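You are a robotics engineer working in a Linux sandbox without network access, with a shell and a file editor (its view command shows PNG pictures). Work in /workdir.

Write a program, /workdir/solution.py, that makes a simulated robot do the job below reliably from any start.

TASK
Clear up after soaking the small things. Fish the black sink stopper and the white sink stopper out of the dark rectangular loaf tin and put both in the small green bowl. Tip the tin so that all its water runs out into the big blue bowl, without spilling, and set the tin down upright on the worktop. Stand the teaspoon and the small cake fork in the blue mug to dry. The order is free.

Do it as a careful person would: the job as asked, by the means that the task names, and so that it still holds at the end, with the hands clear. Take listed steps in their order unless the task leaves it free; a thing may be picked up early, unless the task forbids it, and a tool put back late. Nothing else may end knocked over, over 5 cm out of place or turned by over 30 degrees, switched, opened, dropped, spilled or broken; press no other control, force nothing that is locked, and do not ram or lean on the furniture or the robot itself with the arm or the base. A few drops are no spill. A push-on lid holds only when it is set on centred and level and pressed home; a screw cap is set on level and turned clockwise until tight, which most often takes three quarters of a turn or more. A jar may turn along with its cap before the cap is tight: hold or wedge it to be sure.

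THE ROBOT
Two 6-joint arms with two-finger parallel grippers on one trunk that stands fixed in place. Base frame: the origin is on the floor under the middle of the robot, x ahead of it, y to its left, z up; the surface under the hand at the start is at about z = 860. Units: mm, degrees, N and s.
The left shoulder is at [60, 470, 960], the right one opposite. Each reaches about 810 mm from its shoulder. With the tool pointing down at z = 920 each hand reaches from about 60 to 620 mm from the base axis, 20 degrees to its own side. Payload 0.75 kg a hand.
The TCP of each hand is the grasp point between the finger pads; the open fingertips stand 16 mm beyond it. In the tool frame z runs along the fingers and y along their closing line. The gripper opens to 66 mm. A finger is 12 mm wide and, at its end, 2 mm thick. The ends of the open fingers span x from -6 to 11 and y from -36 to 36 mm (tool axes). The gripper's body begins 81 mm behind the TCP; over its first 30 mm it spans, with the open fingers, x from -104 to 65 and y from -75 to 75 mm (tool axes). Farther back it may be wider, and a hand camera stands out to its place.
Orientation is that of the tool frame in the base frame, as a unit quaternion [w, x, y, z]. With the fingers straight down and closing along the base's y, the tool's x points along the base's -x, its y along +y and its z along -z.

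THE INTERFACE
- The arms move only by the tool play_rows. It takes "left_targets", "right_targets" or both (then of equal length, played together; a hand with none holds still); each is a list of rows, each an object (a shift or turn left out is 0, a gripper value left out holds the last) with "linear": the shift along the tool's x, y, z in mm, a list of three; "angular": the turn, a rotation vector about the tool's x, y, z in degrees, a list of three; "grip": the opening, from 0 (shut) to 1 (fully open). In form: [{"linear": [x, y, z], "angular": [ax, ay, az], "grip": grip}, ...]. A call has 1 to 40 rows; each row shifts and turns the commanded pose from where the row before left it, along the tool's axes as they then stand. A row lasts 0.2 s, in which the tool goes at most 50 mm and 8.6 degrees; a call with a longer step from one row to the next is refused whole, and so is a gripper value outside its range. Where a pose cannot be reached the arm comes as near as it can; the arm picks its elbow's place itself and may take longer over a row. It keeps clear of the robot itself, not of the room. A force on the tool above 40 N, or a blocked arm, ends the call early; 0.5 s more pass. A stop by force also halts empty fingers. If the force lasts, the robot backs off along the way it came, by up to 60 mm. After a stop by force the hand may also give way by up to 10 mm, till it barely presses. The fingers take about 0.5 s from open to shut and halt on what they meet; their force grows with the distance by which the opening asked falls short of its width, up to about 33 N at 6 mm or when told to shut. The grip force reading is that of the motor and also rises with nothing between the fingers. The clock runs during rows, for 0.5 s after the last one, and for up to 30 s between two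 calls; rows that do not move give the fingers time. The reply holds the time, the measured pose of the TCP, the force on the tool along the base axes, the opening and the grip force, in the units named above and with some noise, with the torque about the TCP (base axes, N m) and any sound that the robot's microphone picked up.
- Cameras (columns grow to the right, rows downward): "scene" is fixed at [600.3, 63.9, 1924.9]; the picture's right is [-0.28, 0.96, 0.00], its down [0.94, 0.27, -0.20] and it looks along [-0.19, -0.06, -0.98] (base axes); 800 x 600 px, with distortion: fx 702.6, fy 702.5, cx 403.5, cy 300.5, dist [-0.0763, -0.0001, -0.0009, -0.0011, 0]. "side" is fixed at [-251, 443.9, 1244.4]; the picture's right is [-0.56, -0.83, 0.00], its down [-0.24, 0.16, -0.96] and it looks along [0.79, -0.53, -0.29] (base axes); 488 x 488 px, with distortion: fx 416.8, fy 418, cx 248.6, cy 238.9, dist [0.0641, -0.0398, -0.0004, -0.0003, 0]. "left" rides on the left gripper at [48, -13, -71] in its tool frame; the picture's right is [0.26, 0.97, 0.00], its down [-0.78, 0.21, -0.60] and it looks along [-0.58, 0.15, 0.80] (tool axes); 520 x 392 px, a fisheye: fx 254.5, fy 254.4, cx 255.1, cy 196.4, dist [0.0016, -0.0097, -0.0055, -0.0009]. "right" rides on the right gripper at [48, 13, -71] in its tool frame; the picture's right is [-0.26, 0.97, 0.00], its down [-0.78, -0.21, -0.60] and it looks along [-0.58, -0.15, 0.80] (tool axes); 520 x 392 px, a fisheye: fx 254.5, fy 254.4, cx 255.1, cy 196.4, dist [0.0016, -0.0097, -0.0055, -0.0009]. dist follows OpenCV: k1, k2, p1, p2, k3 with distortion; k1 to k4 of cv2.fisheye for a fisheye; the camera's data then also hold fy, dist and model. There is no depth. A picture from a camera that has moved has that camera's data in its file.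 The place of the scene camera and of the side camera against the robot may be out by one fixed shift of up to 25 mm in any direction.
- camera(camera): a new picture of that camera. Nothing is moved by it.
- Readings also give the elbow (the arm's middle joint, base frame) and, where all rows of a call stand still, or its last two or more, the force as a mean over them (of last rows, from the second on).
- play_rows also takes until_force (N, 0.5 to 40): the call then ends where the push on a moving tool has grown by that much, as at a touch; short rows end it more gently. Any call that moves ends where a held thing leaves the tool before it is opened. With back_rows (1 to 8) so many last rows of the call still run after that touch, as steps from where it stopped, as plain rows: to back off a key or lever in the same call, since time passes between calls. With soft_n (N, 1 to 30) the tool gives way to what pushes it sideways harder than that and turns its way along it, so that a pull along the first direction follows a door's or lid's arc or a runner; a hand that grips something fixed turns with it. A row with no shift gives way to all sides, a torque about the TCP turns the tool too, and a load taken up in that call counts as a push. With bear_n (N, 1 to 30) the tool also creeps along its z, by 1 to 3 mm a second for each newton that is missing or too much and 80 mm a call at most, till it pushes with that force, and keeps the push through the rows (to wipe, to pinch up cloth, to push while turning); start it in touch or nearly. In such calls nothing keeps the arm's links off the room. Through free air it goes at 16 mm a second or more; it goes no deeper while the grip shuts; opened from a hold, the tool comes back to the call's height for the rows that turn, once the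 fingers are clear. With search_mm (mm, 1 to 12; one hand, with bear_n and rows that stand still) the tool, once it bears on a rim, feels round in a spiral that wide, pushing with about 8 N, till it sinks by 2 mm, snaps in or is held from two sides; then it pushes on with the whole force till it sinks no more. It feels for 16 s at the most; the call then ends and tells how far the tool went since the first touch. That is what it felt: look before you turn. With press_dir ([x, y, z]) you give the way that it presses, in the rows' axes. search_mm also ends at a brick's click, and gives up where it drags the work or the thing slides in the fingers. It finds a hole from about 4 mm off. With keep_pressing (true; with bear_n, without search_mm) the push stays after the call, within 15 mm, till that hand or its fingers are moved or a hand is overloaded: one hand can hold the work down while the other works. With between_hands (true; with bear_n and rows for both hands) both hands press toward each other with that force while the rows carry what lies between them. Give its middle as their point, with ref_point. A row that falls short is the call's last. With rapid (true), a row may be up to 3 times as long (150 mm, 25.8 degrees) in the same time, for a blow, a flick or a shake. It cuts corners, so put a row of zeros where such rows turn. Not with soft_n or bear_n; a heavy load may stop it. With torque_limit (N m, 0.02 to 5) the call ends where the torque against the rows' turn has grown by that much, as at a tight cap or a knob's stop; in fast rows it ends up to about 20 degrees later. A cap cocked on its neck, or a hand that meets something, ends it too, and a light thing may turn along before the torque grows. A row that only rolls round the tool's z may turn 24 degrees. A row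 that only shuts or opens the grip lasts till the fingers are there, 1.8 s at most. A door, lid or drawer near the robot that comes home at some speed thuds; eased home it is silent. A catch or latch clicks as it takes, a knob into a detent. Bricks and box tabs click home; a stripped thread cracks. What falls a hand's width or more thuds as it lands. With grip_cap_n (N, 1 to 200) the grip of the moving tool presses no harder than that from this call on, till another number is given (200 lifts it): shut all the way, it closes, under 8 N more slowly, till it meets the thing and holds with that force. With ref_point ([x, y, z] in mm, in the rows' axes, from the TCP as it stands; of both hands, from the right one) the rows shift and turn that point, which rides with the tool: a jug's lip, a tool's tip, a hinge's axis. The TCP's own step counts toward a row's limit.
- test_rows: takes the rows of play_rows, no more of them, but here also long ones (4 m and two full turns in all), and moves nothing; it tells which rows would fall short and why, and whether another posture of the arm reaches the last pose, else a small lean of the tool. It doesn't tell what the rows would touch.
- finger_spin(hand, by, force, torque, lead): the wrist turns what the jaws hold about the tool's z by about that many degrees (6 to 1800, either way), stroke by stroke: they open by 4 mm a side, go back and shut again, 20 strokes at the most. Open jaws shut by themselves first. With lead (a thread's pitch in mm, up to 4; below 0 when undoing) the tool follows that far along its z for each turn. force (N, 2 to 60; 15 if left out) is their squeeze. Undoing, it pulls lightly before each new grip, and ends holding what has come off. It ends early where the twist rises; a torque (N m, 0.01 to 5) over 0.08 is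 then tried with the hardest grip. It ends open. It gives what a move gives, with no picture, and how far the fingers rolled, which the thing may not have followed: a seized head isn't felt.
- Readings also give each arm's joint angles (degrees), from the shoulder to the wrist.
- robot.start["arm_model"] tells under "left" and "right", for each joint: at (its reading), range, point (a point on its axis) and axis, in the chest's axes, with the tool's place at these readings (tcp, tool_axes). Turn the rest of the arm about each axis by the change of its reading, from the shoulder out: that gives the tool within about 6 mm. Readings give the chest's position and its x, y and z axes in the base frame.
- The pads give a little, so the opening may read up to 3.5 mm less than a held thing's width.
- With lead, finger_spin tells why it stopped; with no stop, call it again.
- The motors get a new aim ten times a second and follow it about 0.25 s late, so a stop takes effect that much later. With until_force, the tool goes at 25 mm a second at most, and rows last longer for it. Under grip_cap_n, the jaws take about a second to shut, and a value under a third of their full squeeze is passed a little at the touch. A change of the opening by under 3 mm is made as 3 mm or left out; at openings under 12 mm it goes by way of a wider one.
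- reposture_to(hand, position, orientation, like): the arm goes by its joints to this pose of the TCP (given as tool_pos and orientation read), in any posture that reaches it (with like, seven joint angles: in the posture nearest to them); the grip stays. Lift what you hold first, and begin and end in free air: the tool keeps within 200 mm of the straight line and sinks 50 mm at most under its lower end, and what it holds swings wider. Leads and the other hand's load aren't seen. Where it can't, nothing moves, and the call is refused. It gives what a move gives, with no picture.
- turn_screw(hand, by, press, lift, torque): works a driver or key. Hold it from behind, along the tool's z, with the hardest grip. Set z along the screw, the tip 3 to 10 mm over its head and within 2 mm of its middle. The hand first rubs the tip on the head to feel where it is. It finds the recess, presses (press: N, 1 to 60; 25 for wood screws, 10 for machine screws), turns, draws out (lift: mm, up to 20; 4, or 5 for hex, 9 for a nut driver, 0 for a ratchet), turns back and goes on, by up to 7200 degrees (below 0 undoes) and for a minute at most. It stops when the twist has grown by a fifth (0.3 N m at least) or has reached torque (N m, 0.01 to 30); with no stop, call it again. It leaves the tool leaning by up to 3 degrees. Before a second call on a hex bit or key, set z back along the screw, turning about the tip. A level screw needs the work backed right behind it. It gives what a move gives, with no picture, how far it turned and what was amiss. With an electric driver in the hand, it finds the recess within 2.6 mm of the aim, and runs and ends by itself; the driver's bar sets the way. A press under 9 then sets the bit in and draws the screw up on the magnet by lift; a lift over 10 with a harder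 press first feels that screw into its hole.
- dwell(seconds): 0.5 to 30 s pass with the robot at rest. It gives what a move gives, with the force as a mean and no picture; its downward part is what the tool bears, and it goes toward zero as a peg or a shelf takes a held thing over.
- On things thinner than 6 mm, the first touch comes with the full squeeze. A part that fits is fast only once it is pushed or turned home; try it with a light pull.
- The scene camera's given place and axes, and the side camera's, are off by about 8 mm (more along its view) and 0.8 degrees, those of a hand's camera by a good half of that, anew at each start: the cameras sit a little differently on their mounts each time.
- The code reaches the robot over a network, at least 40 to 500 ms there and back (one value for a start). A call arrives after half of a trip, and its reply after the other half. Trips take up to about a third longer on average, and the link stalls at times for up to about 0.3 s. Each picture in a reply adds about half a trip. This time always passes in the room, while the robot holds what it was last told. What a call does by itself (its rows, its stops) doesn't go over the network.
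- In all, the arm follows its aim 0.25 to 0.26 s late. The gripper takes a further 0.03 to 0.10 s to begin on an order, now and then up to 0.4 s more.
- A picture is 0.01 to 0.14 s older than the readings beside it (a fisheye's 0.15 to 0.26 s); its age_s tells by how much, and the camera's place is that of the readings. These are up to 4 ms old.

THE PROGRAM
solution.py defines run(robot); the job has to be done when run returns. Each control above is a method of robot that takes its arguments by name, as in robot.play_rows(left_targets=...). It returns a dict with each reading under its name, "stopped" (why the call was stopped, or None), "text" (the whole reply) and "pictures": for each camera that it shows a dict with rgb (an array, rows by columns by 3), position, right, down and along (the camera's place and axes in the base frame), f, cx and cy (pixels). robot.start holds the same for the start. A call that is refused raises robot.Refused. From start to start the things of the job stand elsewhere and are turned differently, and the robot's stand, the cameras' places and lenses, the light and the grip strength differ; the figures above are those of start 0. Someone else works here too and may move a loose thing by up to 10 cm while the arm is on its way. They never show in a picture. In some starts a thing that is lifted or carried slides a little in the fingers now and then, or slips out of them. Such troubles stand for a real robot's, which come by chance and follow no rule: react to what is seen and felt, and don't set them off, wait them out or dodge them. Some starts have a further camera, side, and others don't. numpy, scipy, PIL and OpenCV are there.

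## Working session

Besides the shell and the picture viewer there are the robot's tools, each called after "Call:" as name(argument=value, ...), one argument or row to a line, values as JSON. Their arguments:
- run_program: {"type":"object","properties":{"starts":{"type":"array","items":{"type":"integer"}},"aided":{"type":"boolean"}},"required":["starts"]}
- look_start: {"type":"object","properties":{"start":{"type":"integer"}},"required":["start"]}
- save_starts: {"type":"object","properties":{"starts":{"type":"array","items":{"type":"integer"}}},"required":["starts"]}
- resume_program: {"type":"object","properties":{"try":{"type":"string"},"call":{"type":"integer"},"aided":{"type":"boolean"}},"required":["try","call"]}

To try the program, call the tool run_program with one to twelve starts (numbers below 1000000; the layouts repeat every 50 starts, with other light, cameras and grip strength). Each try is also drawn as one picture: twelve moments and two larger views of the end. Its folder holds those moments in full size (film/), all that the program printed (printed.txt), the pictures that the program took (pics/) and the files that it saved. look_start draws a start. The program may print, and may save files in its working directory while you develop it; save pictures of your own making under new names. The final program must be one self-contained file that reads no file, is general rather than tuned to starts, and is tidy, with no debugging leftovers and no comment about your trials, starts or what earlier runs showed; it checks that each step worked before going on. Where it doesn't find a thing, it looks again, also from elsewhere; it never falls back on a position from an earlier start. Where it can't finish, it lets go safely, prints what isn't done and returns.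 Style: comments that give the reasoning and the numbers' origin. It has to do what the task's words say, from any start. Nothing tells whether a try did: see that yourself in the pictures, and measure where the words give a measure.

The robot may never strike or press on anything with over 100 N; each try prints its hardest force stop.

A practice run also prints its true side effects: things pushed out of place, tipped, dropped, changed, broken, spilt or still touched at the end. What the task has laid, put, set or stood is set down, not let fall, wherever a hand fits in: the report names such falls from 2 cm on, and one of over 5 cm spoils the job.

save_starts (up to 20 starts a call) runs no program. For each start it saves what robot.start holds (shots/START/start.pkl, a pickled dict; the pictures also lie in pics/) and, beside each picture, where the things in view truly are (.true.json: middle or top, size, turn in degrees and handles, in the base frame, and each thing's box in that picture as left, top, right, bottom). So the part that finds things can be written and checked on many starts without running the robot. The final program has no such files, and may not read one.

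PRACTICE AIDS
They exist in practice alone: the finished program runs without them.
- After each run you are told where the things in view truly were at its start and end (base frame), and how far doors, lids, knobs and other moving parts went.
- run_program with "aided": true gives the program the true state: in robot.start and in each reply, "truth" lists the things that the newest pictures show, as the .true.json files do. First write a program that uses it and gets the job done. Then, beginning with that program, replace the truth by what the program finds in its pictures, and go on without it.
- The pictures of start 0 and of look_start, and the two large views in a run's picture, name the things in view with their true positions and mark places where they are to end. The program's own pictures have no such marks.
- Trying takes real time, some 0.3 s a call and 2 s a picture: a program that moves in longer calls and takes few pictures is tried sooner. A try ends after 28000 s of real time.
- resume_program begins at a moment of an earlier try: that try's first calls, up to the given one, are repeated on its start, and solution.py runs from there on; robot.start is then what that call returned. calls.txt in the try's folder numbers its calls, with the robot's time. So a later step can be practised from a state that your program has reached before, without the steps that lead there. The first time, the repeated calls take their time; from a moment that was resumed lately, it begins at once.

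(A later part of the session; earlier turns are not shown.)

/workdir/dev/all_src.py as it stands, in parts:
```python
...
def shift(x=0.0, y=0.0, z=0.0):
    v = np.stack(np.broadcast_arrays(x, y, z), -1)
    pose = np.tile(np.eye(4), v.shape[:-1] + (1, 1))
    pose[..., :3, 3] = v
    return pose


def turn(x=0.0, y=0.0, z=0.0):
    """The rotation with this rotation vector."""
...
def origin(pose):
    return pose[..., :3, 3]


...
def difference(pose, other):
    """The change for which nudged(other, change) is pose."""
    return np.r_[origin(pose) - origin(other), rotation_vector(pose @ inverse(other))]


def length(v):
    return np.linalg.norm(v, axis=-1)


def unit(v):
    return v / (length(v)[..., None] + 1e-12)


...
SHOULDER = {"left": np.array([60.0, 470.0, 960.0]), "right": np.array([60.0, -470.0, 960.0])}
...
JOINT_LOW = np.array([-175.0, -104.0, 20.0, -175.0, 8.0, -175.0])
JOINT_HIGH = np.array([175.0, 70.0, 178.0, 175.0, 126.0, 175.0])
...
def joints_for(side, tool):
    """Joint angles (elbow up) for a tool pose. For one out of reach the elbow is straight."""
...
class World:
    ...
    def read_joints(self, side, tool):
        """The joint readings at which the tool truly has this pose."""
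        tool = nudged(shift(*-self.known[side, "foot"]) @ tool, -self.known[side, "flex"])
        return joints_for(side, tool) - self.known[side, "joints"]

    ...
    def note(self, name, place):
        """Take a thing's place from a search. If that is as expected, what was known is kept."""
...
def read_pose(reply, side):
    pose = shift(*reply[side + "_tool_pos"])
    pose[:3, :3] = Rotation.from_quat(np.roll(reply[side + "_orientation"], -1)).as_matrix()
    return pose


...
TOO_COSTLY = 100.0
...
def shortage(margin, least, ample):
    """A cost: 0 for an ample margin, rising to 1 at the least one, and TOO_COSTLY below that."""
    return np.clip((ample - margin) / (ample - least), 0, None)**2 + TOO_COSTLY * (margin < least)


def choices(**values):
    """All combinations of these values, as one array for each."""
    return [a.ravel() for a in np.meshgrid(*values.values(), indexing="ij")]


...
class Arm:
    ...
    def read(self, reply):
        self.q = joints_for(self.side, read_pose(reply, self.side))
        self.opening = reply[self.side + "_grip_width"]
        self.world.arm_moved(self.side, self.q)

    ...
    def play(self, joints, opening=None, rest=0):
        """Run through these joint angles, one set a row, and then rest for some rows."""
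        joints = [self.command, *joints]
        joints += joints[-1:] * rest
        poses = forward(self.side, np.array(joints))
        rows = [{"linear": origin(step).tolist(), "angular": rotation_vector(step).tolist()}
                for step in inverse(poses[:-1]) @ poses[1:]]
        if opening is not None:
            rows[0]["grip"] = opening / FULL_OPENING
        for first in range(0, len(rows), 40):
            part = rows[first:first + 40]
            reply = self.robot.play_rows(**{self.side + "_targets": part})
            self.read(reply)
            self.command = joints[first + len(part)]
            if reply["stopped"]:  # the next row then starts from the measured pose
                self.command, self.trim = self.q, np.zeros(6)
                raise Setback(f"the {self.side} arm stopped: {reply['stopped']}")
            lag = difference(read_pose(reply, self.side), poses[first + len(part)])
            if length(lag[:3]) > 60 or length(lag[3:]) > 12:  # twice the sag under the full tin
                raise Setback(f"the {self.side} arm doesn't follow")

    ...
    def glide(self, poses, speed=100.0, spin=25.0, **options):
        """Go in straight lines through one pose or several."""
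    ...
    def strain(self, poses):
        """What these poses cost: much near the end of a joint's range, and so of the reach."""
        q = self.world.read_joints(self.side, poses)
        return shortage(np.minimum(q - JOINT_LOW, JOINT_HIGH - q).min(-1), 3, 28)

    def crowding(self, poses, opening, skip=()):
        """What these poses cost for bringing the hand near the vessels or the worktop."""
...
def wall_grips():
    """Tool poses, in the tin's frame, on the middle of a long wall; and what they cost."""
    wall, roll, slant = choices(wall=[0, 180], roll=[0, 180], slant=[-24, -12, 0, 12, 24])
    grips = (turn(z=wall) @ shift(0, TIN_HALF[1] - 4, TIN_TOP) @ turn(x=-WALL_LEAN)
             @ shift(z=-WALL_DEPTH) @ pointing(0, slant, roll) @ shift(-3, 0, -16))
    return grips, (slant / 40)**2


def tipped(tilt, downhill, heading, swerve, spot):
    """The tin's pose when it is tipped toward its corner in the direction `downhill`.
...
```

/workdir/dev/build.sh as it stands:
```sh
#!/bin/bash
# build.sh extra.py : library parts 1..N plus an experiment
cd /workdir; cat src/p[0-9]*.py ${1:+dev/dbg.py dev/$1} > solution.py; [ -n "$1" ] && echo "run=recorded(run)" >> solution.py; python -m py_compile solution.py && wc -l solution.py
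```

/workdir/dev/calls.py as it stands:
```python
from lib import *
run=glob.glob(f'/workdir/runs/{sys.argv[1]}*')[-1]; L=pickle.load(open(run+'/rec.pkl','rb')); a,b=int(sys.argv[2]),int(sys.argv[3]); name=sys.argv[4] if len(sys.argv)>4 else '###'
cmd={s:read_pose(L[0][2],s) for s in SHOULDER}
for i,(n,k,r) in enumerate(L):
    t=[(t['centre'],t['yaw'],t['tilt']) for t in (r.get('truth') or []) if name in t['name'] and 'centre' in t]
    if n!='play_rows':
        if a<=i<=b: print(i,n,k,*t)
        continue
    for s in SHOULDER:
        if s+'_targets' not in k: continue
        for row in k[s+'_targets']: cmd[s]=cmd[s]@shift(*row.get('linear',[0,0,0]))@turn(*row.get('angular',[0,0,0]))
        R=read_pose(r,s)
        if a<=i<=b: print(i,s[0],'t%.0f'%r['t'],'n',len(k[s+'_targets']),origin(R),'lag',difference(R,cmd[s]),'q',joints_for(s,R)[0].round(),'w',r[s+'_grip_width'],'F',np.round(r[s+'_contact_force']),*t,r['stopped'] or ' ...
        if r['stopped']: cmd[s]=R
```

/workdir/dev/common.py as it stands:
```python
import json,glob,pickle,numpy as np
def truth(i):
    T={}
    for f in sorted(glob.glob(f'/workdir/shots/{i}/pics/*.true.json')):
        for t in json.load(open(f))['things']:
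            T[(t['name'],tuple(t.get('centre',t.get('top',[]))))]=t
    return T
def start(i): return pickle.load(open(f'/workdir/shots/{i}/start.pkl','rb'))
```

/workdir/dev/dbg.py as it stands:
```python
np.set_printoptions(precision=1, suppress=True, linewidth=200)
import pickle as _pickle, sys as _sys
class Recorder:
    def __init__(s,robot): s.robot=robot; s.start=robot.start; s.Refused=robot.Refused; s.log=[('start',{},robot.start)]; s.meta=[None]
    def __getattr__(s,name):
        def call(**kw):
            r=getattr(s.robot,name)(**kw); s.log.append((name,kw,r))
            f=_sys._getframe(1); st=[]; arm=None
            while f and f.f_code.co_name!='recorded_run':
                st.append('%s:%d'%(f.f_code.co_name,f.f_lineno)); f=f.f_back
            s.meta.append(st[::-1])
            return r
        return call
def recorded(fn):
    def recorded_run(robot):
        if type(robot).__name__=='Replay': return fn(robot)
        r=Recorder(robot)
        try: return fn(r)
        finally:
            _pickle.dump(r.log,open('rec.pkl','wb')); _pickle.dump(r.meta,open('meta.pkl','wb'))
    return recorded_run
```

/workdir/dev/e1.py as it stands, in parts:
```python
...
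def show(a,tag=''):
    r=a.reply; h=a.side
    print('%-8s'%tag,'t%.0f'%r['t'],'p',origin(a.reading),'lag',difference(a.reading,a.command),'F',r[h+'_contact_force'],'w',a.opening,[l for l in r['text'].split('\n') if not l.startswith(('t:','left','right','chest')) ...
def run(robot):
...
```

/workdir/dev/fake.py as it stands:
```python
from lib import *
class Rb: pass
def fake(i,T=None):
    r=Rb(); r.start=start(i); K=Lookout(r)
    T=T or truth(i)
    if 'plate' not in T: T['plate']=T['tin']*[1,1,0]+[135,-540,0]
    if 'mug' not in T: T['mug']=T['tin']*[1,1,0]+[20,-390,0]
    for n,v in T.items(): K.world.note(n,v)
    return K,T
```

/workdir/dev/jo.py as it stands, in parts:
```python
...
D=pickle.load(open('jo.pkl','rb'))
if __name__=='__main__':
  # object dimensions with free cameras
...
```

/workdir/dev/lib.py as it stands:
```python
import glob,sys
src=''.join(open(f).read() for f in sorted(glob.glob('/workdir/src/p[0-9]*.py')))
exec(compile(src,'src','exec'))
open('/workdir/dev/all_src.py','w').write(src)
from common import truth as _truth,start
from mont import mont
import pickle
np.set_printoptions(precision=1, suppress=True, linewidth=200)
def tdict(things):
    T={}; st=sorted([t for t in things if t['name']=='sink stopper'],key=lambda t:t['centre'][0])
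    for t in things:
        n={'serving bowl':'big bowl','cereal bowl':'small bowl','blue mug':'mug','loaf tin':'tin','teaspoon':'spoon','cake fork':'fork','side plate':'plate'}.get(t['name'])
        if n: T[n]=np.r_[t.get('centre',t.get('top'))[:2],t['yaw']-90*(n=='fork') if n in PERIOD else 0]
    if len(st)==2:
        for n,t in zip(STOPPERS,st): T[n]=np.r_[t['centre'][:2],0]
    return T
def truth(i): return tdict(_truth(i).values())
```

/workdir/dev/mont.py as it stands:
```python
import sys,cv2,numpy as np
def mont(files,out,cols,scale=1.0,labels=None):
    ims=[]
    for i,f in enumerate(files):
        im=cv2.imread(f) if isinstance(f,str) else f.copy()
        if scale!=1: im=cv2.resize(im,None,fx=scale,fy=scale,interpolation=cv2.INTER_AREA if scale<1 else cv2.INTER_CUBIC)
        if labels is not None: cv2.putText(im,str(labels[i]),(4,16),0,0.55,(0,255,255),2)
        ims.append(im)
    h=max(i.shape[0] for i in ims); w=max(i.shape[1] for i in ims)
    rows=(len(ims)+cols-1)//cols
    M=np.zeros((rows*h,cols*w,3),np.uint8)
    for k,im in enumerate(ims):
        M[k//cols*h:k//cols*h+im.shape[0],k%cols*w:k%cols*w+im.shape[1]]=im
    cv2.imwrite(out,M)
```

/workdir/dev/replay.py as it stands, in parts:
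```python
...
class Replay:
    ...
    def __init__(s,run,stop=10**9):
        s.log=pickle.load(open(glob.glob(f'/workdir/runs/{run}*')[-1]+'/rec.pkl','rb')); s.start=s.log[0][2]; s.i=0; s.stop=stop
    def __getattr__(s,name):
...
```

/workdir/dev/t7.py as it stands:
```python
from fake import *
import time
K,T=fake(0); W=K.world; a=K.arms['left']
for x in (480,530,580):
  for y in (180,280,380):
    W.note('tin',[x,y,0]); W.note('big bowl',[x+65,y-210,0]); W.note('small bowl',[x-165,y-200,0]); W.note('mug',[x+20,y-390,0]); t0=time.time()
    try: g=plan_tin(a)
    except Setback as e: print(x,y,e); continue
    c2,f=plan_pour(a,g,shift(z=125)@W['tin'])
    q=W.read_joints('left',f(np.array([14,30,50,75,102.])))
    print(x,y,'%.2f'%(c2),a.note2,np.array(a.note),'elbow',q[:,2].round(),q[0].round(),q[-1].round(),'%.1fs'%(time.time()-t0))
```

```bash
cd /workdir/dev; cat > sub.py <<'E'
import glob
def sub(n,a,b,count=1):
    f=glob.glob('/workdir/src/p%02d_*.py'%n)[0]; s=open(f).read(); assert s.count(a)==count,(f,a,s.count(a)); open(f,'w').write(s.replace(a,b))
E
python - <<'E'
from sub import sub
sub(8,'slant=[-24, -12, 0, 12, 24]','slant=np.arange(-27, 28, 9.0)')
sub(8,'''    # The arm is aimed up to 30 mm higher to make up for its sag, so that has to be in reach, too.
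    cost = (np.maximum(arm.strain(tools), arm.strain(shift(z=30) @ tools)).max(0)
            + (travel.sum(0) / 250)**2 + TOO_COSTLY * (travel.max(0) > 120)
''','''    cost = (arm.strain(tools).max(0) + (travel.sum(0) / 250)**2 + TOO_COSTLY * (travel.max(0) > 120)
''')
sub(8,'swerve=[-60, -30, 0, 30, 60], nearer=[0, 20, 40]','swerve=np.arange(-75, 76, 25.0), nearer=[0, 20, 40, 55]')
E
python t7.py
```

```text
480 180 0.45 (np.int64(12), np.float64(1.0)) [ 50. -15.   0.  20.] elbow [55. 53. 53. 55. 54.] [  51.   30.   55.   14.   73. -140.] [  29.   48.   54.   99.   95. -145.] 0.4s
480 280 0.53 (np.int64(3), np.float64(0.6)) [30.  0. 25.  0.] elbow [45. 38. 39. 52. 64.] [42. 35. 45. 24. 94. 46.] [ 24.  44.  64. 108.  94.  45.] 0.3s
480 380 0.41 (np.int64(3), np.float64(0.5)) [30.  0. 25.  0.] elbow [71. 65. 63. 68. 77.] [33. 19. 71. 24. 89. 34.] [ 14.  38.  77. 104. 105.  42.] 0.2s
530 180 1.04 (np.int64(12), np.float64(1.8)) [ 50. -15.  25.  20.] elbow [36. 29. 37. 54. 68.] [  47.   41.   36.   15.   82. -142.] [  32.   41.   68.  108.   70. -158.] 0.4s
530 280 0.57 (np.int64(5), np.float64(1.5)) [30.  0. 25. 20.] elbow [59. 48. 41. 48. 60.] [44. 26. 59. 10. 77. 48.] [21. 40. 60. 94. 84. 54.] 0.3s
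530 380 0.43 (np.int64(3), np.float64(0.5)) [30. 15. 25.  0.] elbow [52. 48. 52. 63. 75.] [33. 31. 52. 23. 89. 51.] [ 14.  39.  75. 110.  91.  39.] 0.3s
580 180 2.12 (np.int64(12), np.float64(3.0)) [ 50. -15.  25.  55.] elbow [36. 27. 33. 50. 64.] [  44.   41.   36.   16.   83. -145.] [  29.   43.   64.  107.   72. -155.] 0.2s
580 280 1.41 (np.int64(5), np.float64(2.3)) [ 50. -15.  25.  40.] elbow [59. 54. 54. 63. 74.] [35. 27. 59. 19. 76. 24.] [ 20.  38.  74. 104.  82.  23.] 0.2s
580 380 1.35 (np.int64(3), np.float64(1.5)) [50.  0. 25.  0.] elbow [30. 30. 41. 57. 69.] [ 27.  44.  30.  27. 101.  34.] [ 15.  46.  69. 114.  91.  16.] 0.2s
```

```bash
cd /workdir; dev/build.sh none.py; sed -i "s/joints_for(s,R)\[0\]/joints_for(s,R)/" dev/calls.py
```

```text
1160 solution.py
```

Call:
run_program(
  starts=[0,1],
  aided=true,
)

```text
start 0: the program ran to its end; ended at 325 s after 180 calls; force stops 0; side effects: none; picture: runs/016_start0/film.png
truly, at the start (base frame, mm): sink stopper middle [480.0, 330.0, 877.0], turned -90.0 degrees; cereal bowl middle [364.0, 133.0, 894.0], turned 78.0 degrees; sink stopper middle [580.0, 330.0, 877.0], turned -90.0 degrees; loaf tin middle [530.0, 330.0, 895.0], turned 0.0 degrees; serving bowl middle [595.0, 120.0, 910.0], turned -90.0 degrees; dark worktop top [660.0, 100.0, 860.0], turned -90.0 degrees; teaspoon middle [420.0, -183.0, 867.0], turned -72.0 degrees; blue mug top [550.0, -60.0, 867.0], turned 0.0 degrees; cake fork middle [490.0, -289.0, 863.0], turned 0.0 degrees; tumbler middle [430.0, -650.0, 906.0], turned -90.0 degrees
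truly, at the end (base frame, mm): sink stopper middle [379.0, 147.0, 885.0], turned -123.0 degrees; cereal bowl middle [364.0, 133.0, 894.0], turned 78.0 degrees; sink stopper middle [349.0, 118.0, 887.0], turned -164.0 degrees; loaf tin middle [530.0, 347.0, 895.0], turned 0.0 degrees; serving bowl middle [595.0, 120.0, 910.0], turned -90.0 degrees; dark worktop top [660.0, 100.0, 860.0], turned -90.0 degrees; teaspoon middle [565.0, -67.0, 929.0], turned 164.0 degrees; blue mug top [550.0, -60.0, 867.0], turned 0.0 degrees; cake fork middle [574.0, -60.0, 932.0], turned -90.0 degrees; tumbler middle [430.0, -650.0, 906.0], turned -90.0 degrees
truly, parts that move: kitchen scale tare button slides from 0 (shut) to 2 (open) mm: -0 at the start, -0 to -0 on the way, -0 at the end; toaster browning dial turns from 0 (shut) to 250 (open) degrees: 100 at the start, 100 to 100 on the way, 100 at the end; right base cupboard door turns from 0 (shut) to 108 (open) degrees: 0 at the start, 0 to 0 on the way, 0 at the end; toaster lever slides from 0 (shut) to 76 (open) mm: -0 at the start, -0 to -0 on the way, -0 at the end; kettle lid turns from 0 (shut) to 82 (open) degrees: -0 at the start, -0 to -0 on the way, -0 at the end; kettle switch turns from 0 (shut) to 14 (open) degrees: 0 at the start, 0 to 0 on the way, 0 at the end; top drawer slides from 0 (shut) to 595 (open) mm: 0 at the start, 0 to 0 on the way, 0 at the end
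white stopper the white stopper has moved
at the end: ['tin', 'big bowl', 'small bowl', 'mug', 'plate']

start 1: the program ran to its end; ended at 149 s after 88 calls; force stops 1, the hardest at 40 N; side effects: loaf tin tipped; loaf tin is still touched; loaf tin does not stay where it was left; picture: runs/016_start1/film.png
truly, at the start (base frame, mm): sink stopper middle [480.0, 330.0, 877.0], turned -90.0 degrees; cereal bowl middle [360.0, 137.0, 894.0], turned 113.0 degrees; sink stopper middle [580.0, 330.0, 877.0], turned -90.0 degrees; loaf tin middle [530.0, 330.0, 895.0], turned 0.0 degrees; serving bowl middle [595.0, 120.0, 910.0], turned -90.0 degrees; dark worktop top [660.0, 100.0, 860.0], turned -90.0 degrees; teaspoon middle [385.0, -170.0, 867.0], turned 161.0 degrees; blue mug top [550.0, -60.0, 867.0], turned 0.0 degrees; cake fork middle [490.0, -289.0, 863.0], turned 0.0 degrees; tumbler middle [430.0, -650.0, 906.0], turned -90.0 degrees; kitchen scale tare button middle [524.0, -685.0, 879.0], slid to -0.0 (shut 0.0, open 2.0)
truly, at the end (base frame, mm): sink stopper middle [376.0, 149.0, 885.0], turned -121.0 degrees; cereal bowl middle [360.0, 137.0, 894.0], turned 113.0 degrees; sink stopper middle [343.0, 125.0, 888.0], turned -138.0 degrees; loaf tin middle [502.0, 13.0, 1070.0], turned 19.0 degrees; serving bowl middle [595.0, 120.0, 910.0], turned -90.0 degrees; dark worktop top [660.0, 100.0, 860.0], turned -90.0 degrees; teaspoon middle [385.0, -170.0, 867.0], turned 161.0 degrees; blue mug top [550.0, -60.0, 867.0], turned 0.0 degrees; cake fork middle [490.0, -289.0, 863.0], turned 0.0 degrees; mug middle [568.0, -60.0, 907.0], turned 0.0 degrees; tumbler middle [430.0, -650.0, 906.0], turned -90.0 degrees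; slice of bread middle [664.0, -211.0, 873.0]; side plate middle [665.0, -210.0, 870.0], turned -90.0 degrees; kitchen scale tare button middle [524.0, -685.0, 879.0], slid to -0.0 (shut 0.0, open 2.0); kettle switch middle [802.0, -138.0, 898.0], turned to 0.0 degrees (shut 0.0, open 14.0); kettle lid middle [876.0, -56.0, 1075.0], turned to -0.0 degrees (shut 0.0, open 82.0)
truly, parts that move: kitchen scale tare button slides from 0 (shut) to 2 (open) mm: -0 at the start, -0 to -0 on the way, -0 at the end; toaster browning dial turns from 0 (shut) to 250 (open) degrees: 100 at the start, 100 to 100 on the way, 100 at the end; right base cupboard door turns from 0 (shut) to 108 (open) degrees: 0 at the start, 0 to 0 on the way, 0 at the end; toaster cancel button slides from 0 (shut) to 2 (open) mm: -0 at the start, -0 to -0 on the way, -0 at the end; toaster lever slides from 0 (shut) to 76 (open) mm: -0 at the start, -0 to -0 on the way, -0 at the end; kettle lid turns from 0 (shut) to 82 (open) degrees: -0 at the start, -0 to -0 on the way, -0 at the end; kettle switch turns from 0 (shut) to 14 (open) degrees: 0 at the start, 0 to 0 on the way, 0 at the end
tin the left arm stopped: stopped in row 5 (left hand): the force on the tool passed its limit at 40 N (the readings are from after the stop); the commanded pose is now the measured one
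still holding
```

```bash
cd /workdir/dev; cat > calls.py <<'E'
from lib import *
def load(run):
    d=glob.glob(f'/workdir/runs/{run}*')[-1]; return pickle.load(open(d+'/rec.pkl','rb')),pickle.load(open(d+'/meta.pkl','rb'))
def where(m): return '>'.join(x.split(':')[0][:9]+(':'+x.split(':')[1] if k==0 else '') for k,x in enumerate([x for x in m if x.split(':')[0] not in('run','play','follow','<lambda>','picture','persist')]))
if __name__=='__main__':
  L,M=load(sys.argv[1]); a,b=int(sys.argv[2]),int(sys.argv[3]); name=sys.argv[4] if len(sys.argv)>4 else '###'
  cmd={s:read_pose(L[0][2],s) for s in SHOULDER}
  for i,(n,k,r) in enumerate(L):
    t=['%s y%d t%s'%(np.array(t['centre']).astype(int),t['yaw'],t.get('tilt')) for t in (r.get('truth') or []) if name in t['name'] and 'centre' in t]
    if n!='play_rows':
        if a<=i<=b and len(sys.argv)>5: print(i,k.get('camera',n),*t)
        continue
    for s in SHOULDER:
        if s+'_targets' not in k: continue
        for row in k[s+'_targets']: cmd[s]=cmd[s]@shift(*row.get('linear',[0,0,0]))@turn(*row.get('angular',[0,0,0]))
        R=read_pose(r,s); I=lambda v:str(np.round(v).astype(int).tolist()).replace(' ','')
        if a<=i<=b: print(i,where(M[i]),'t%.0f'%r['t'],'n%d'%len(k[s+'_targets']),I(origin(R)),'lag',I(difference(R,cmd[s])),'q',I(joints_for(s,R)),'w',r[s+'_grip_width'],'F',I(r[s+'_contact_force']),*t,(r['stopped'] or '')[:70])
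        if r['stopped']: cmd[s]=R
E
python calls.py 016_start1 70 140 loaf; python calls.py 016_start0 110 170 loaf
```

```text
71 empty_tin:1012>close_in>glide t121 n5 [534,383,898] lag [2,-1,5,-1,0,0] q [5,27,84,15,67,0] w 43.9 F [2,0,6] [530 330 895] y0 t0 
74 empty_tin:1013>take_hold>grip t123 n2 [534,384,897] lag [2,0,5,0,0,0] q [5,27,84,14,67,0] w 3.3 F [-1,2,7] [530 331 896] y0 t1 
75 empty_tin:1016>glide t126 n12 [533,394,950] lag [-1,-1,-28,0,3,0] q [3,26,75,14,80,2] w 3.1 F [2,-2,-14] [530 341 949] y0 t3 
76 empty_tin:1019>glide t129 n12 [534,397,1023] lag [3,1,-28,0,3,0] q [3,22,68,14,88,4] w 3.1 F [2,0,-14] [ 531  344 1021] y0 t2 
79 empty_tin:1024>glide t137 n33 [455,69,1072] lag [1,4,-4,1,0,0] q [38,35,39,21,91,59] w 3.1 F [-24,19,-18] [ 467   23 1077] y15 t14 
82 empty_tin:1029>glide t142 n15 [464,52,1060] lag [2,1,-6,1,1,0] q [35,43,31,33,94,64] w 3.1 F [-15,11,-8] [ 480    8 1069] y16 t26 
85 empty_tin:1029>glide t146 n18 [477,52,1051] lag [5,0,-31,2,3,1] q [31,43,37,47,89,65] w 3.1 F [33,-20,4] [ 499   11 1066] y18 t41 
88 empty_tin:1029>glide t148 n19 [479,53,1055] lag [-4,-5,-60,17,-4,-4] q [30,43,38,48,88,65] w 3.1 F [6,-2,2] [ 502   13 1070] y18 t42 stopped in row 5 (left hand): the force on the tool passed its limit a
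112 empty_tin:1040>glide t199 n7 [534,401,982] lag [2,0,-15,0,2,0] q [4,24,72,11,84,4] w 3.0 F [23,-2,0] [533 349 985] y0 t2 
113 empty_tin:1040>glide t201 n8 [531,402,946] lag [0,2,-11,0,2,0] q [4,24,79,11,76,2] w 3.0 F [16,0,-1] [530 350 950] y0 t2 
114 empty_tin:1040>glide t203 n8 [533,400,927] lag [1,3,2,0,0,0] q [4,25,82,12,71,1] w 3.0 F [3,0,3] [532 348 930] y0 t3 
115 empty_tin:1040>glide t206 n12 [530,399,894] lag [0,2,4,0,0,0] q [4,27,84,12,68,0] w 3.0 F [-1,1,7] [530 347 897] y0 t2 
116 empty_tin:1041>let_go>grip t208 n2 [531,399,894] lag [0,2,4,0,0,0] q [4,27,84,12,68,0] w 44.1 F [-1,-1,-1] [530 347 895] y0 t0 
117 empty_tin:1044>glide t210 n8 [528,416,952] lag [-2,-1,-18,-1,2,0] q [1,25,76,12,81,1] w 44.1 F [-1,-1,-8] [530 347 895] y0 t0 
118 empty_tin:1045>rise>glide t213 n8 [527,417,1053] lag [0,0,-11,0,2,0] q [1,23,59,12,98,6] w 44.1 F [-8,-1,-9] [530 347 895] y0 t0 
119 park:747>swing t216 n12 [254,566,1150] lag [5,2,-3,-1,0,0] q [-25,-24,97,-1,108,2] w 65.7 F [11,4,9] [530 347 895] y0 t0 
121 stand_cut:1093>size_up>swing t224 n15 [490,-262,1042] lag [-2,-3,-1,-1,0,0] q [26,25,58,0,97,116] w 66.1 F [-18,-10,-7] [530 347 895] y0 t0 
123 stand_cut:1094>close_in>glide t227 n10 [494,-245,969] lag [2,-1,3,0,0,0] q [28,26,71,-1,82,120] w 30.0 F [3,0,6] [530 347 895] y0 t0 
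125 stand_cut:1094>close_in>glide t230 n8 [491,-243,923] lag [2,0,4,0,0,0] q [28,27,77,-2,74,120] w 30.0 F [2,0,7] [530 347 895] y0 t0 
127 stand_cut:1094>close_in>glide t233 n7 [490,-243,890] lag [0,1,4,0,0,0] q [28,29,81,-2,68,120] w 30.0 F [3,1,6] [530 347 895] y0 t0 
129 stand_cut:1094>close_in>glide t235 n6 [491,-243,875] lag [1,2,10,0,-1,0] q [28,30,82,-1,66,119] w 29.3 F [6,5,16] [530 347 895] y0 t0 
131 stand_cut:1095>take_hold>grip t237 n2 [494,-244,875] lag [4,1,10,0,-1,0] q [28,30,82,-1,65,119] w 8.7 F [5,2,12] [530 347 895] y0 t0 
132 stand_cut:1096>rise>glide t240 n12 [495,-242,1020] lag [1,1,-12,-1,1,0] q [28,28,58,-1,94,119] w 8.7 F [-8,-4,-9] [530 347 895] y0 t0 
133 stand_cut:1096>rise>glide t242 n5 [493,-242,1046] lag [0,1,-7,-1,1,0] q [28,28,53,-1,99,119] w 8.7 F [-14,-7,-9] [530 347 895] y0 t0 
134 stand_cut:1099>swing t250 n40 [556,-49,1126] lag [0,0,1,0,0,-1] q [54,33,58,-73,53,-97] w 8.7 F [1,1,5] [530 347 895] y0 t0 
137 stand_cut:1101>close_in>glide t253 n7 [556,-49,1084] lag [-1,-1,0,0,0,-1] q [54,34,64,-78,51,-89] w 8.7 F [2,2,6] [530 347 895] y0 t0 
140 stand_cut:1101>close_in>glide t256 n9 [556,-45,1018] lag [-1,0,-1,0,0,0] q [54,37,71,-87,49,-76] w 8.7 F [1,2,5] [530 347 895] y0 t0 
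143 stand_cut:1101>close_in>glide t259 n7 [556,-44,984] lag [1,-1,1,0,0,-1] q [54,40,74,-91,49,-70] w 8.7 F [1,1,5] [530 347 895] y0 t0 
146 stand_cut:1102>let_go>grip t260 n2 [556,-44,984] lag [1,-1,0,0,0,0] q [54,40,74,-91,48,-70] w 29.6 F [0,1,3] [530 347 895] y0 t0 
147 stand_cut:1104>glide t262 n5 [522,-44,968] lag [2,0,-24,-2,1,0] q [57,37,80,-91,51,-68] w 29.6 F [13,17,-6] [530 347 895] y0 t0 
148 stand_cut:1105>rise>glide t265 n10 [521,-43,1101] lag [2,6,-28,-3,2,0] q [57,29,69,-76,53,-93] w 29.6 F [2,1,-8] [530 347 895] y0 t0 
149 park:747>swing t271 n30 [258,-563,1149] lag [4,0,-1,0,0,1] q [-24,-25,97,-2,106,2] w 65.7 F [10,-3,7] [530 347 895] y0 t0 
151 stand_cut:1093>size_up>swing t278 n17 [411,-150,1047] lag [-2,-1,-1,-1,0,0] q [43,23,60,-2,96,118] w 65.7 F [-13,-13,-6] [530 347 895] y0 t0 
153 stand_cut:1094>close_in>glide t281 n10 [408,-140,971] lag [1,-1,4,0,0,0] q [44,23,74,-2,80,118] w 29.6 F [3,2,6] [530 347 895] y0 t0 
155 stand_cut:1094>close_in>glide t284 n8 [409,-138,921] lag [2,0,3,-1,-1,0] q [44,26,80,-2,72,119] w 29.6 F [3,2,6] [530 347 895] y0 t0 
157 stand_cut:1094>close_in>glide t286 n7 [407,-137,891] lag [2,1,3,0,0,0] q [44,28,83,-1,67,118] w 29.6 F [3,3,5] [530 347 895] y0 t0 
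159 stand_cut:1094>close_in>glide t289 n6 [407,-139,874] lag [1,0,7,0,0,0] q [44,29,85,-1,64,118] w 29.3 F [4,4,15] [530 347 895] y0 t0 
161 stand_cut:1095>take_hold>grip t290 n2 [408,-138,874] lag [2,1,7,0,-1,0] q [44,29,85,-2,64,118] w 7.2 F [5,4,13] [530 347 895] y0 t0 
162 stand_cut:1096>rise>glide t293 n12 [409,-136,1024] lag [1,0,-12,-1,1,0] q [44,25,61,-2,93,118] w 7.2 F [-6,-6,-8] [530 347 895] y0 t0 
163 stand_cut:1096>rise>glide t295 n4 [408,-137,1045] lag [0,0,-9,-1,1,0] q [44,25,57,-2,97,118] w 7.2 F [-10,-9,-9] [530 347 895] y0 t0 
164 stand_cut:1099>swing t303 n39 [544,-46,1132] lag [1,-1,-1,0,0,0] q [55,31,60,-74,54,-97] w 7.2 F [2,2,6] [530 347 895] y0 t0 
167 stand_cut:1101>close_in>glide t306 n7 [543,-45,1093] lag [0,-1,1,0,0,0] q [55,32,66,-78,52,-89] w 7.6 F [1,2,5] [530 347 895] y0 t0 
170 stand_cut:1101>close_in>glide t309 n9 [542,-44,1027] lag [0,-1,2,0,0,0] q [55,35,74,-87,50,-76] w 7.6 F [1,2,4] [530 347 895] y0 t0 
```

View /workdir/runs/016_start1/film.png

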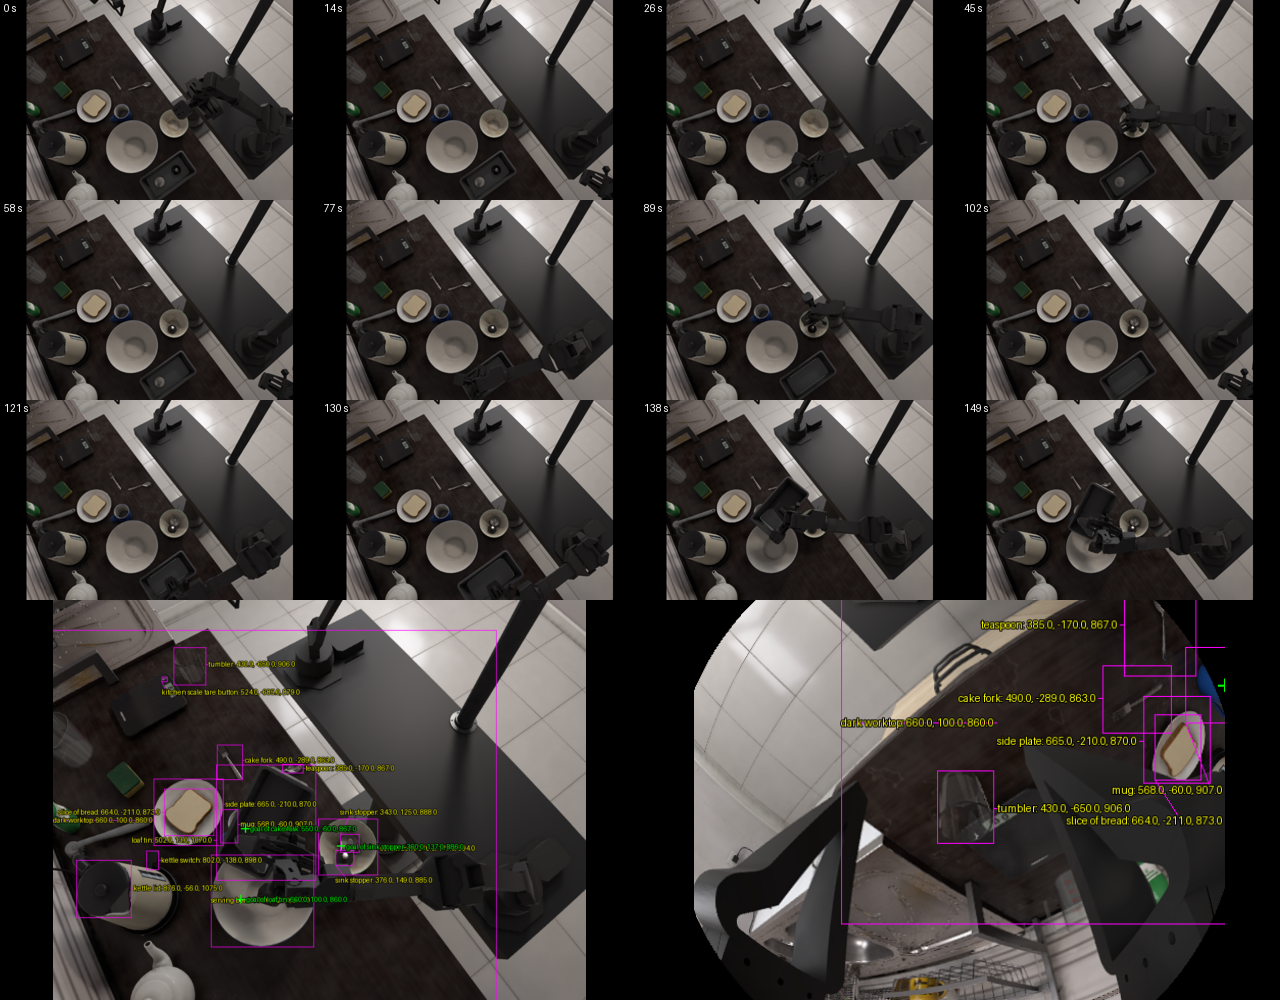

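```bash
cd /workdir/dev; cat > t10.py <<'E'
from lib import *
from collections import Counter
print(Counter(tuple(int(v) for v in truth(i)['tin'][:2]) for i in range(40) if 'tin' in truth(i)))
rows=[]
for d in sorted(glob.glob('/workdir/runs/*/rec.pkl')):
    L=pickle.load(open(d,'rb'))
    for n,k,r in L:
        if n!='play_rows': continue
        for s in SHOULDER:
            if s+'_targets' in k:
                q=joints_for(s,read_pose(r,s)); rows.append((q[2],length(np.array(r[s+'_contact_force'])),2<r[s+'_grip_width']<5))
R=np.array(rows)
for a in range(10,90,5):
    for h in (0,1):
        m=(R[:,0]>=a)&(R[:,0]<a+5)&(R[:,2]==h)
        if m.any(): print(a,'tin' if h else '   ',m.sum(),np.percentile(R[m,1],[50,90,100]),end=' | ')
    print()
E
python t10.py
```

```text
Counter({(530, 330): 17, (530, 280): 4, (530, 380): 4, (480, 330): 4, (580, 280): 3, (480, 380): 3, (580, 380): 3, (480, 180): 2})
10     3 [ 6.8  9.5 10.1] | 10 tin 7 [ 7.3 11.1 11.4] | 
15     1 [16.9 16.9 16.9] | 15 tin 6 [15.9 20.9 21.3] | 
20 tin 1 [19. 19. 19.] | 
25 tin 2 [20.3 22.4 22.9] | 
30     10 [27.5 34.1 34.7] | 30 tin 12 [23.9 34.6 37.2] | 
35     2 [10.3 13.9 14.9] | 35 tin 24 [14.8 35.3 38.8] | 
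40     6 [14.1 31.7 31.9] | 40 tin 25 [ 8.1 32.4 36.5] | 
45     5 [19.8 31.  31.5] | 45 tin 22 [21.9 32.  32.6] | 
50     19 [16.6 29.3 33.2] | 50 tin 23 [ 6.4 24.8 31.9] | 
55     19 [10.1 22.8 26.3] | 55 tin 3 [29.1 30.2 30.4] | 
60     27 [ 8.5 21.4 26.6] | 60 tin 8 [27.1 28.1 28.3] | 
65     47 [ 8.8 20.3 27.8] | 65 tin 12 [26.7 27.7 28.7] | 
70     45 [ 9.3 23.7 26.4] | 70 tin 20 [21.3 25.2 25.9] | 
75     26 [ 8.  23.1 25.5] | 75 tin 34 [14.1 24.4 25.6] | 
80     50 [ 9.2 18.9 22. ] | 80 tin 13 [ 7.5 19.6 22.1] | 
85     70 [ 8.  15.5 20.6] | 85 tin 14 [13.8 14.9 15.7] | 
```

```bash
cd /workdir/dev; cat > t11.py <<'E'
from fake import *
K,T=fake(0); W=K.world; a=K.arms['left']
grips,_=wall_grips(); wall,roll,slant=choices(wall=[0,180],roll=[0,180],slant=np.arange(-27,28,9.))
for x,y in ((580,280),(480,180),(530,330)):
    W.note('tin',[x,y,0]); W.note('big bowl',[x+65,y-210,0]); W.note('small bowl',[x-165,y-200,0]); W.note('mug',[x+20,y-390,0])
    tin=W['tin']; bowl=origin(W['big bowl']); res=[]
    ok=a.strain(tin@grips)+a.strain(shift(z=125)@tin@grips)+a.crowding(tin@grips,44,skip=['tin'])<100
    print(x,y,'grasp elbow',[(int(roll[g]),int(slant[g]),int(W.read_joints('left',tin@grips[g])[2]),int(W.read_joints('left',shift(z=125)@tin@grips[g])[2])) for g in np.flatnonzero(ok)])
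    for g in np.flatnonzero(ok):
        for dh in [p+b for p in (0,180) for b in (-70,-50,-30,-15,15,30,50,70)]:
            h=np.arange(-180,180,10.); spot=bowl+30*unit(SHOULDER['left']*[1,1,0]-bowl)
            tl=np.array([14,30,50,75,102.])[:,None]
            tools=tipped(tl,dh+0*h,h,0*h,spot+0*h[:,None])@grips[g]
            q=W.read_joints('left',tools); room=np.minimum(q-JOINT_LOW,JOINT_HIGH-q)[...,[0,1,3,4,5]].min(-1)
            e=np.where(room>6,q[...,2],0); res.append((e.max(1).min(),wall[g],roll[g],slant[g],dh,e.max(1).round(),h[e.argmax(1)]))
    for r in sorted(res,key=lambda r:-r[0])[:7]: print('  ',*r[1:])
E
python t11.py
```

```text
580 280 grasp elbow [(0, 0, 62, 38), (0, 9, 75, 57), (0, 18, 86, 70)]
   0 0 18.0 70 [58. 63. 75. 88. 93.] [50. 70. 80. 90. 90.]
   0 0 18.0 50 [55. 50. 58. 76. 89.] [ 30.  50.  70.  90. 100.]
   0 0 9.0 70 [41. 51. 68. 83. 86.] [ 60.  70.  90. 100. 100.]
   0 0 9.0 50 [37. 35. 52. 74. 86.] [ 40.  60.  80.  90. 100.]
   0 0 18.0 195 [40. 22. 36. 65. 82.] [ -90. -110. -140. -160. -170.]
   0 0 0.0 -15 [48. 11. 11. 48. 80.] [ 10.  30.  50.  90. 110.]
   0 0 9.0 -15 [56. 11. 11. 26. 76.] [  0.  30.  30.  90. 110.]
480 180 grasp elbow [(0, -18, 65, 44), (0, -9, 76, 58), (0, 0, 86, 69), (0, 9, 94, 79), (0, 18, 103, 88), (180, -18, 67, 47), (180, -9, 78, 60), (180, 0, 87, 71), (180, 9, 96, 81), (180, 18, 104, 90)]
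   0 180 18.0 70 [65. 69. 79. 92. 97.] [40. 50. 70. 80. 80.]
   0 0 -18.0 110 [65. 69. 80. 92. 97.] [-130. -140. -160. -170. -170.]
   0 0 18.0 70 [63. 67. 78. 91. 96.] [40. 50. 70. 80. 80.]
   0 180 -18.0 110 [63. 67. 78. 91. 96.] [-130. -150. -160. -170. -170.]
   0 0 -18.0 130 [62. 57. 63. 80. 93.] [-110. -130. -150. -170. -180.]
   0 180 18.0 50 [62. 57. 63. 80. 93.] [20. 40. 60. 70. 90.]
   0 180 -18.0 130 [60. 56. 63. 80. 93.] [-110. -130. -150. -170. -180.]
530 330 grasp elbow [(0, -18, 58, 34), (0, -9, 71, 52), (0, 0, 82, 65), (0, 9, 92, 77), (0, 18, 101, 87)]
   0 0 -18.0 110 [ 84.  87.  96. 107. 112.] [-120. -130. -150. -150. -160.]
   0 0 18.0 70 [ 82.  85.  95. 107. 111.] [50. 70. 80. 90. 90.]
   0 0 -18.0 130 [ 81.  78.  82.  97. 108.] [-100. -110. -130. -150. -160.]
   0 0 18.0 50 [ 79.  76.  82.  97. 108.] [ 30.  50.  70.  90. 100.]
   0 0 -9.0 110 [ 74.  79.  91. 103. 107.] [-120. -140. -150. -160. -160.]
   0 0 9.0 70 [ 72.  78.  90. 102. 106.] [ 60.  70.  90. 100. 100.]
   0 0 -9.0 130 [ 71.  70.  79.  94. 106.] [-100. -120. -140. -150. -170.]
```

```bash
cd /workdir/dev; python - <<'E'
from sub import sub
sub(8,'for b in (-50, -30, 30, 50)','for b in (-45, -30, 30, 45, 60)')
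sub(8,'for a in (0, 180) for b in (-45, -30, 30, 45, 60)','for a in (0, 180) for b in (-60, -45, -30, 30, 45, 60)')
sub(8,'+ 0.6 * (nearer / 40)**2 + (swerve / 120)**2)','+ 0.6 * (nearer / 40)**2 + (swerve / 120)**2 + 0.5 * np.sin(np.radians(downhill))**4)')
sub(5,'''        """What these poses cost: much near the end of a joint's range, and so of the reach."""
        q = self.world.read_joints(self.side, poses)
        return shortage(np.minimum(q - JOINT_LOW, JOINT_HIGH - q).min(-1), 3, 28)''','''        """What these poses cost: much near the end of a joint's range, or with a straight elbow.

        There the joints' friction alone reads as a force near the 40 N that stop the arm.
        """
        q = self.world.read_joints(self.side, poses)
        return (shortage(np.minimum(q - JOINT_LOW, JOINT_HIGH - q).min(-1), 3, 25)
                + 3 * shortage(q[..., 2], 28, 68))''')
sub(5,'missing + 15','missing + 30')
sub(9,'''    arm.glide(arm.tool @ shift(z=-35))
''','')
E
python t7.py
```

```text
480 180 1.19 (np.int64(12), np.float64(1.7)) [ 45. -15.  25.  40.] elbow [62. 58. 60. 70. 82.] [  51.   25.   62.   14.   72. -140.] [  33.   32.   82.  106.   75. -156.] 0.7s
480 280 1.00 (np.int64(4), np.float64(1.3)) [45.  0.  0.  0.] elbow [58. 59. 62. 65. 66.] [45. 27. 58. 17. 78. 47.] [ 22.  43.  66. 102. 100.  32.] 0.4s
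480 380 0.41 (np.int64(3), np.float64(0.5)) [30.  0. 25.  0.] elbow [71. 65. 63. 68. 77.] [33. 19. 71. 24. 89. 34.] [ 14.  38.  77. 104. 105.  42.] 0.4s
530 180 1.71 (np.int64(12), np.float64(2.3)) [ 60. -15.   0.  40.] elbow [50. 53. 58. 63. 65.] [  47.   33.   50.   15.   73. -144.] [  28.   46.   65.  105.   89. -164.] 0.6s
530 280 1.33 (np.int64(5), np.float64(2.3)) [ 45. -15.  25.  40.] elbow [73. 67. 66. 72. 81.] [39. 18. 73. 18. 72. 26.] [ 20.  32.  81. 100.  86.  27.] 0.3s
530 380 1.12 (np.int64(3), np.float64(1.2)) [45.  0. 25.  0.] elbow [56. 55. 60. 71. 81.] [30. 29. 56. 26. 91. 32.] [ 15.  38.  81. 112.  96.  19.] 0.4s
580 180 3.40 (np.int64(12), np.float64(4.2)) [ 60. -15.   0.  55.] elbow [38. 40. 44. 50. 51.] [  44.   40.   38.   16.   79. -146.] [  25.   53.   51.  104.   90. -157.] 0.3s
580 280 1.84 (np.int64(5), np.float64(2.8)) [45.  0. 25. 55.] elbow [60. 57. 61. 73. 84.] [41. 26. 60. 12. 72. 44.] [ 22.  31.  84. 108.  71.  21.] 0.2s
580 380 1.77 (np.int64(4), np.float64(2.2)) [30. 15. 25. 40.] elbow [59. 53. 54. 64. 75.] [33. 26. 59. 16. 81. 51.] [ 11.  35.  75. 103.  86.  43.] 0.3s
```

```bash
cd /workdir/dev; python - <<'E'
from sub import sub
sub(8,'0.6 * (nearer / 40)**2','(nearer / 45)**4')
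E
cd ..; dev/build.sh none.py
```

```text
1163 solution.py
```

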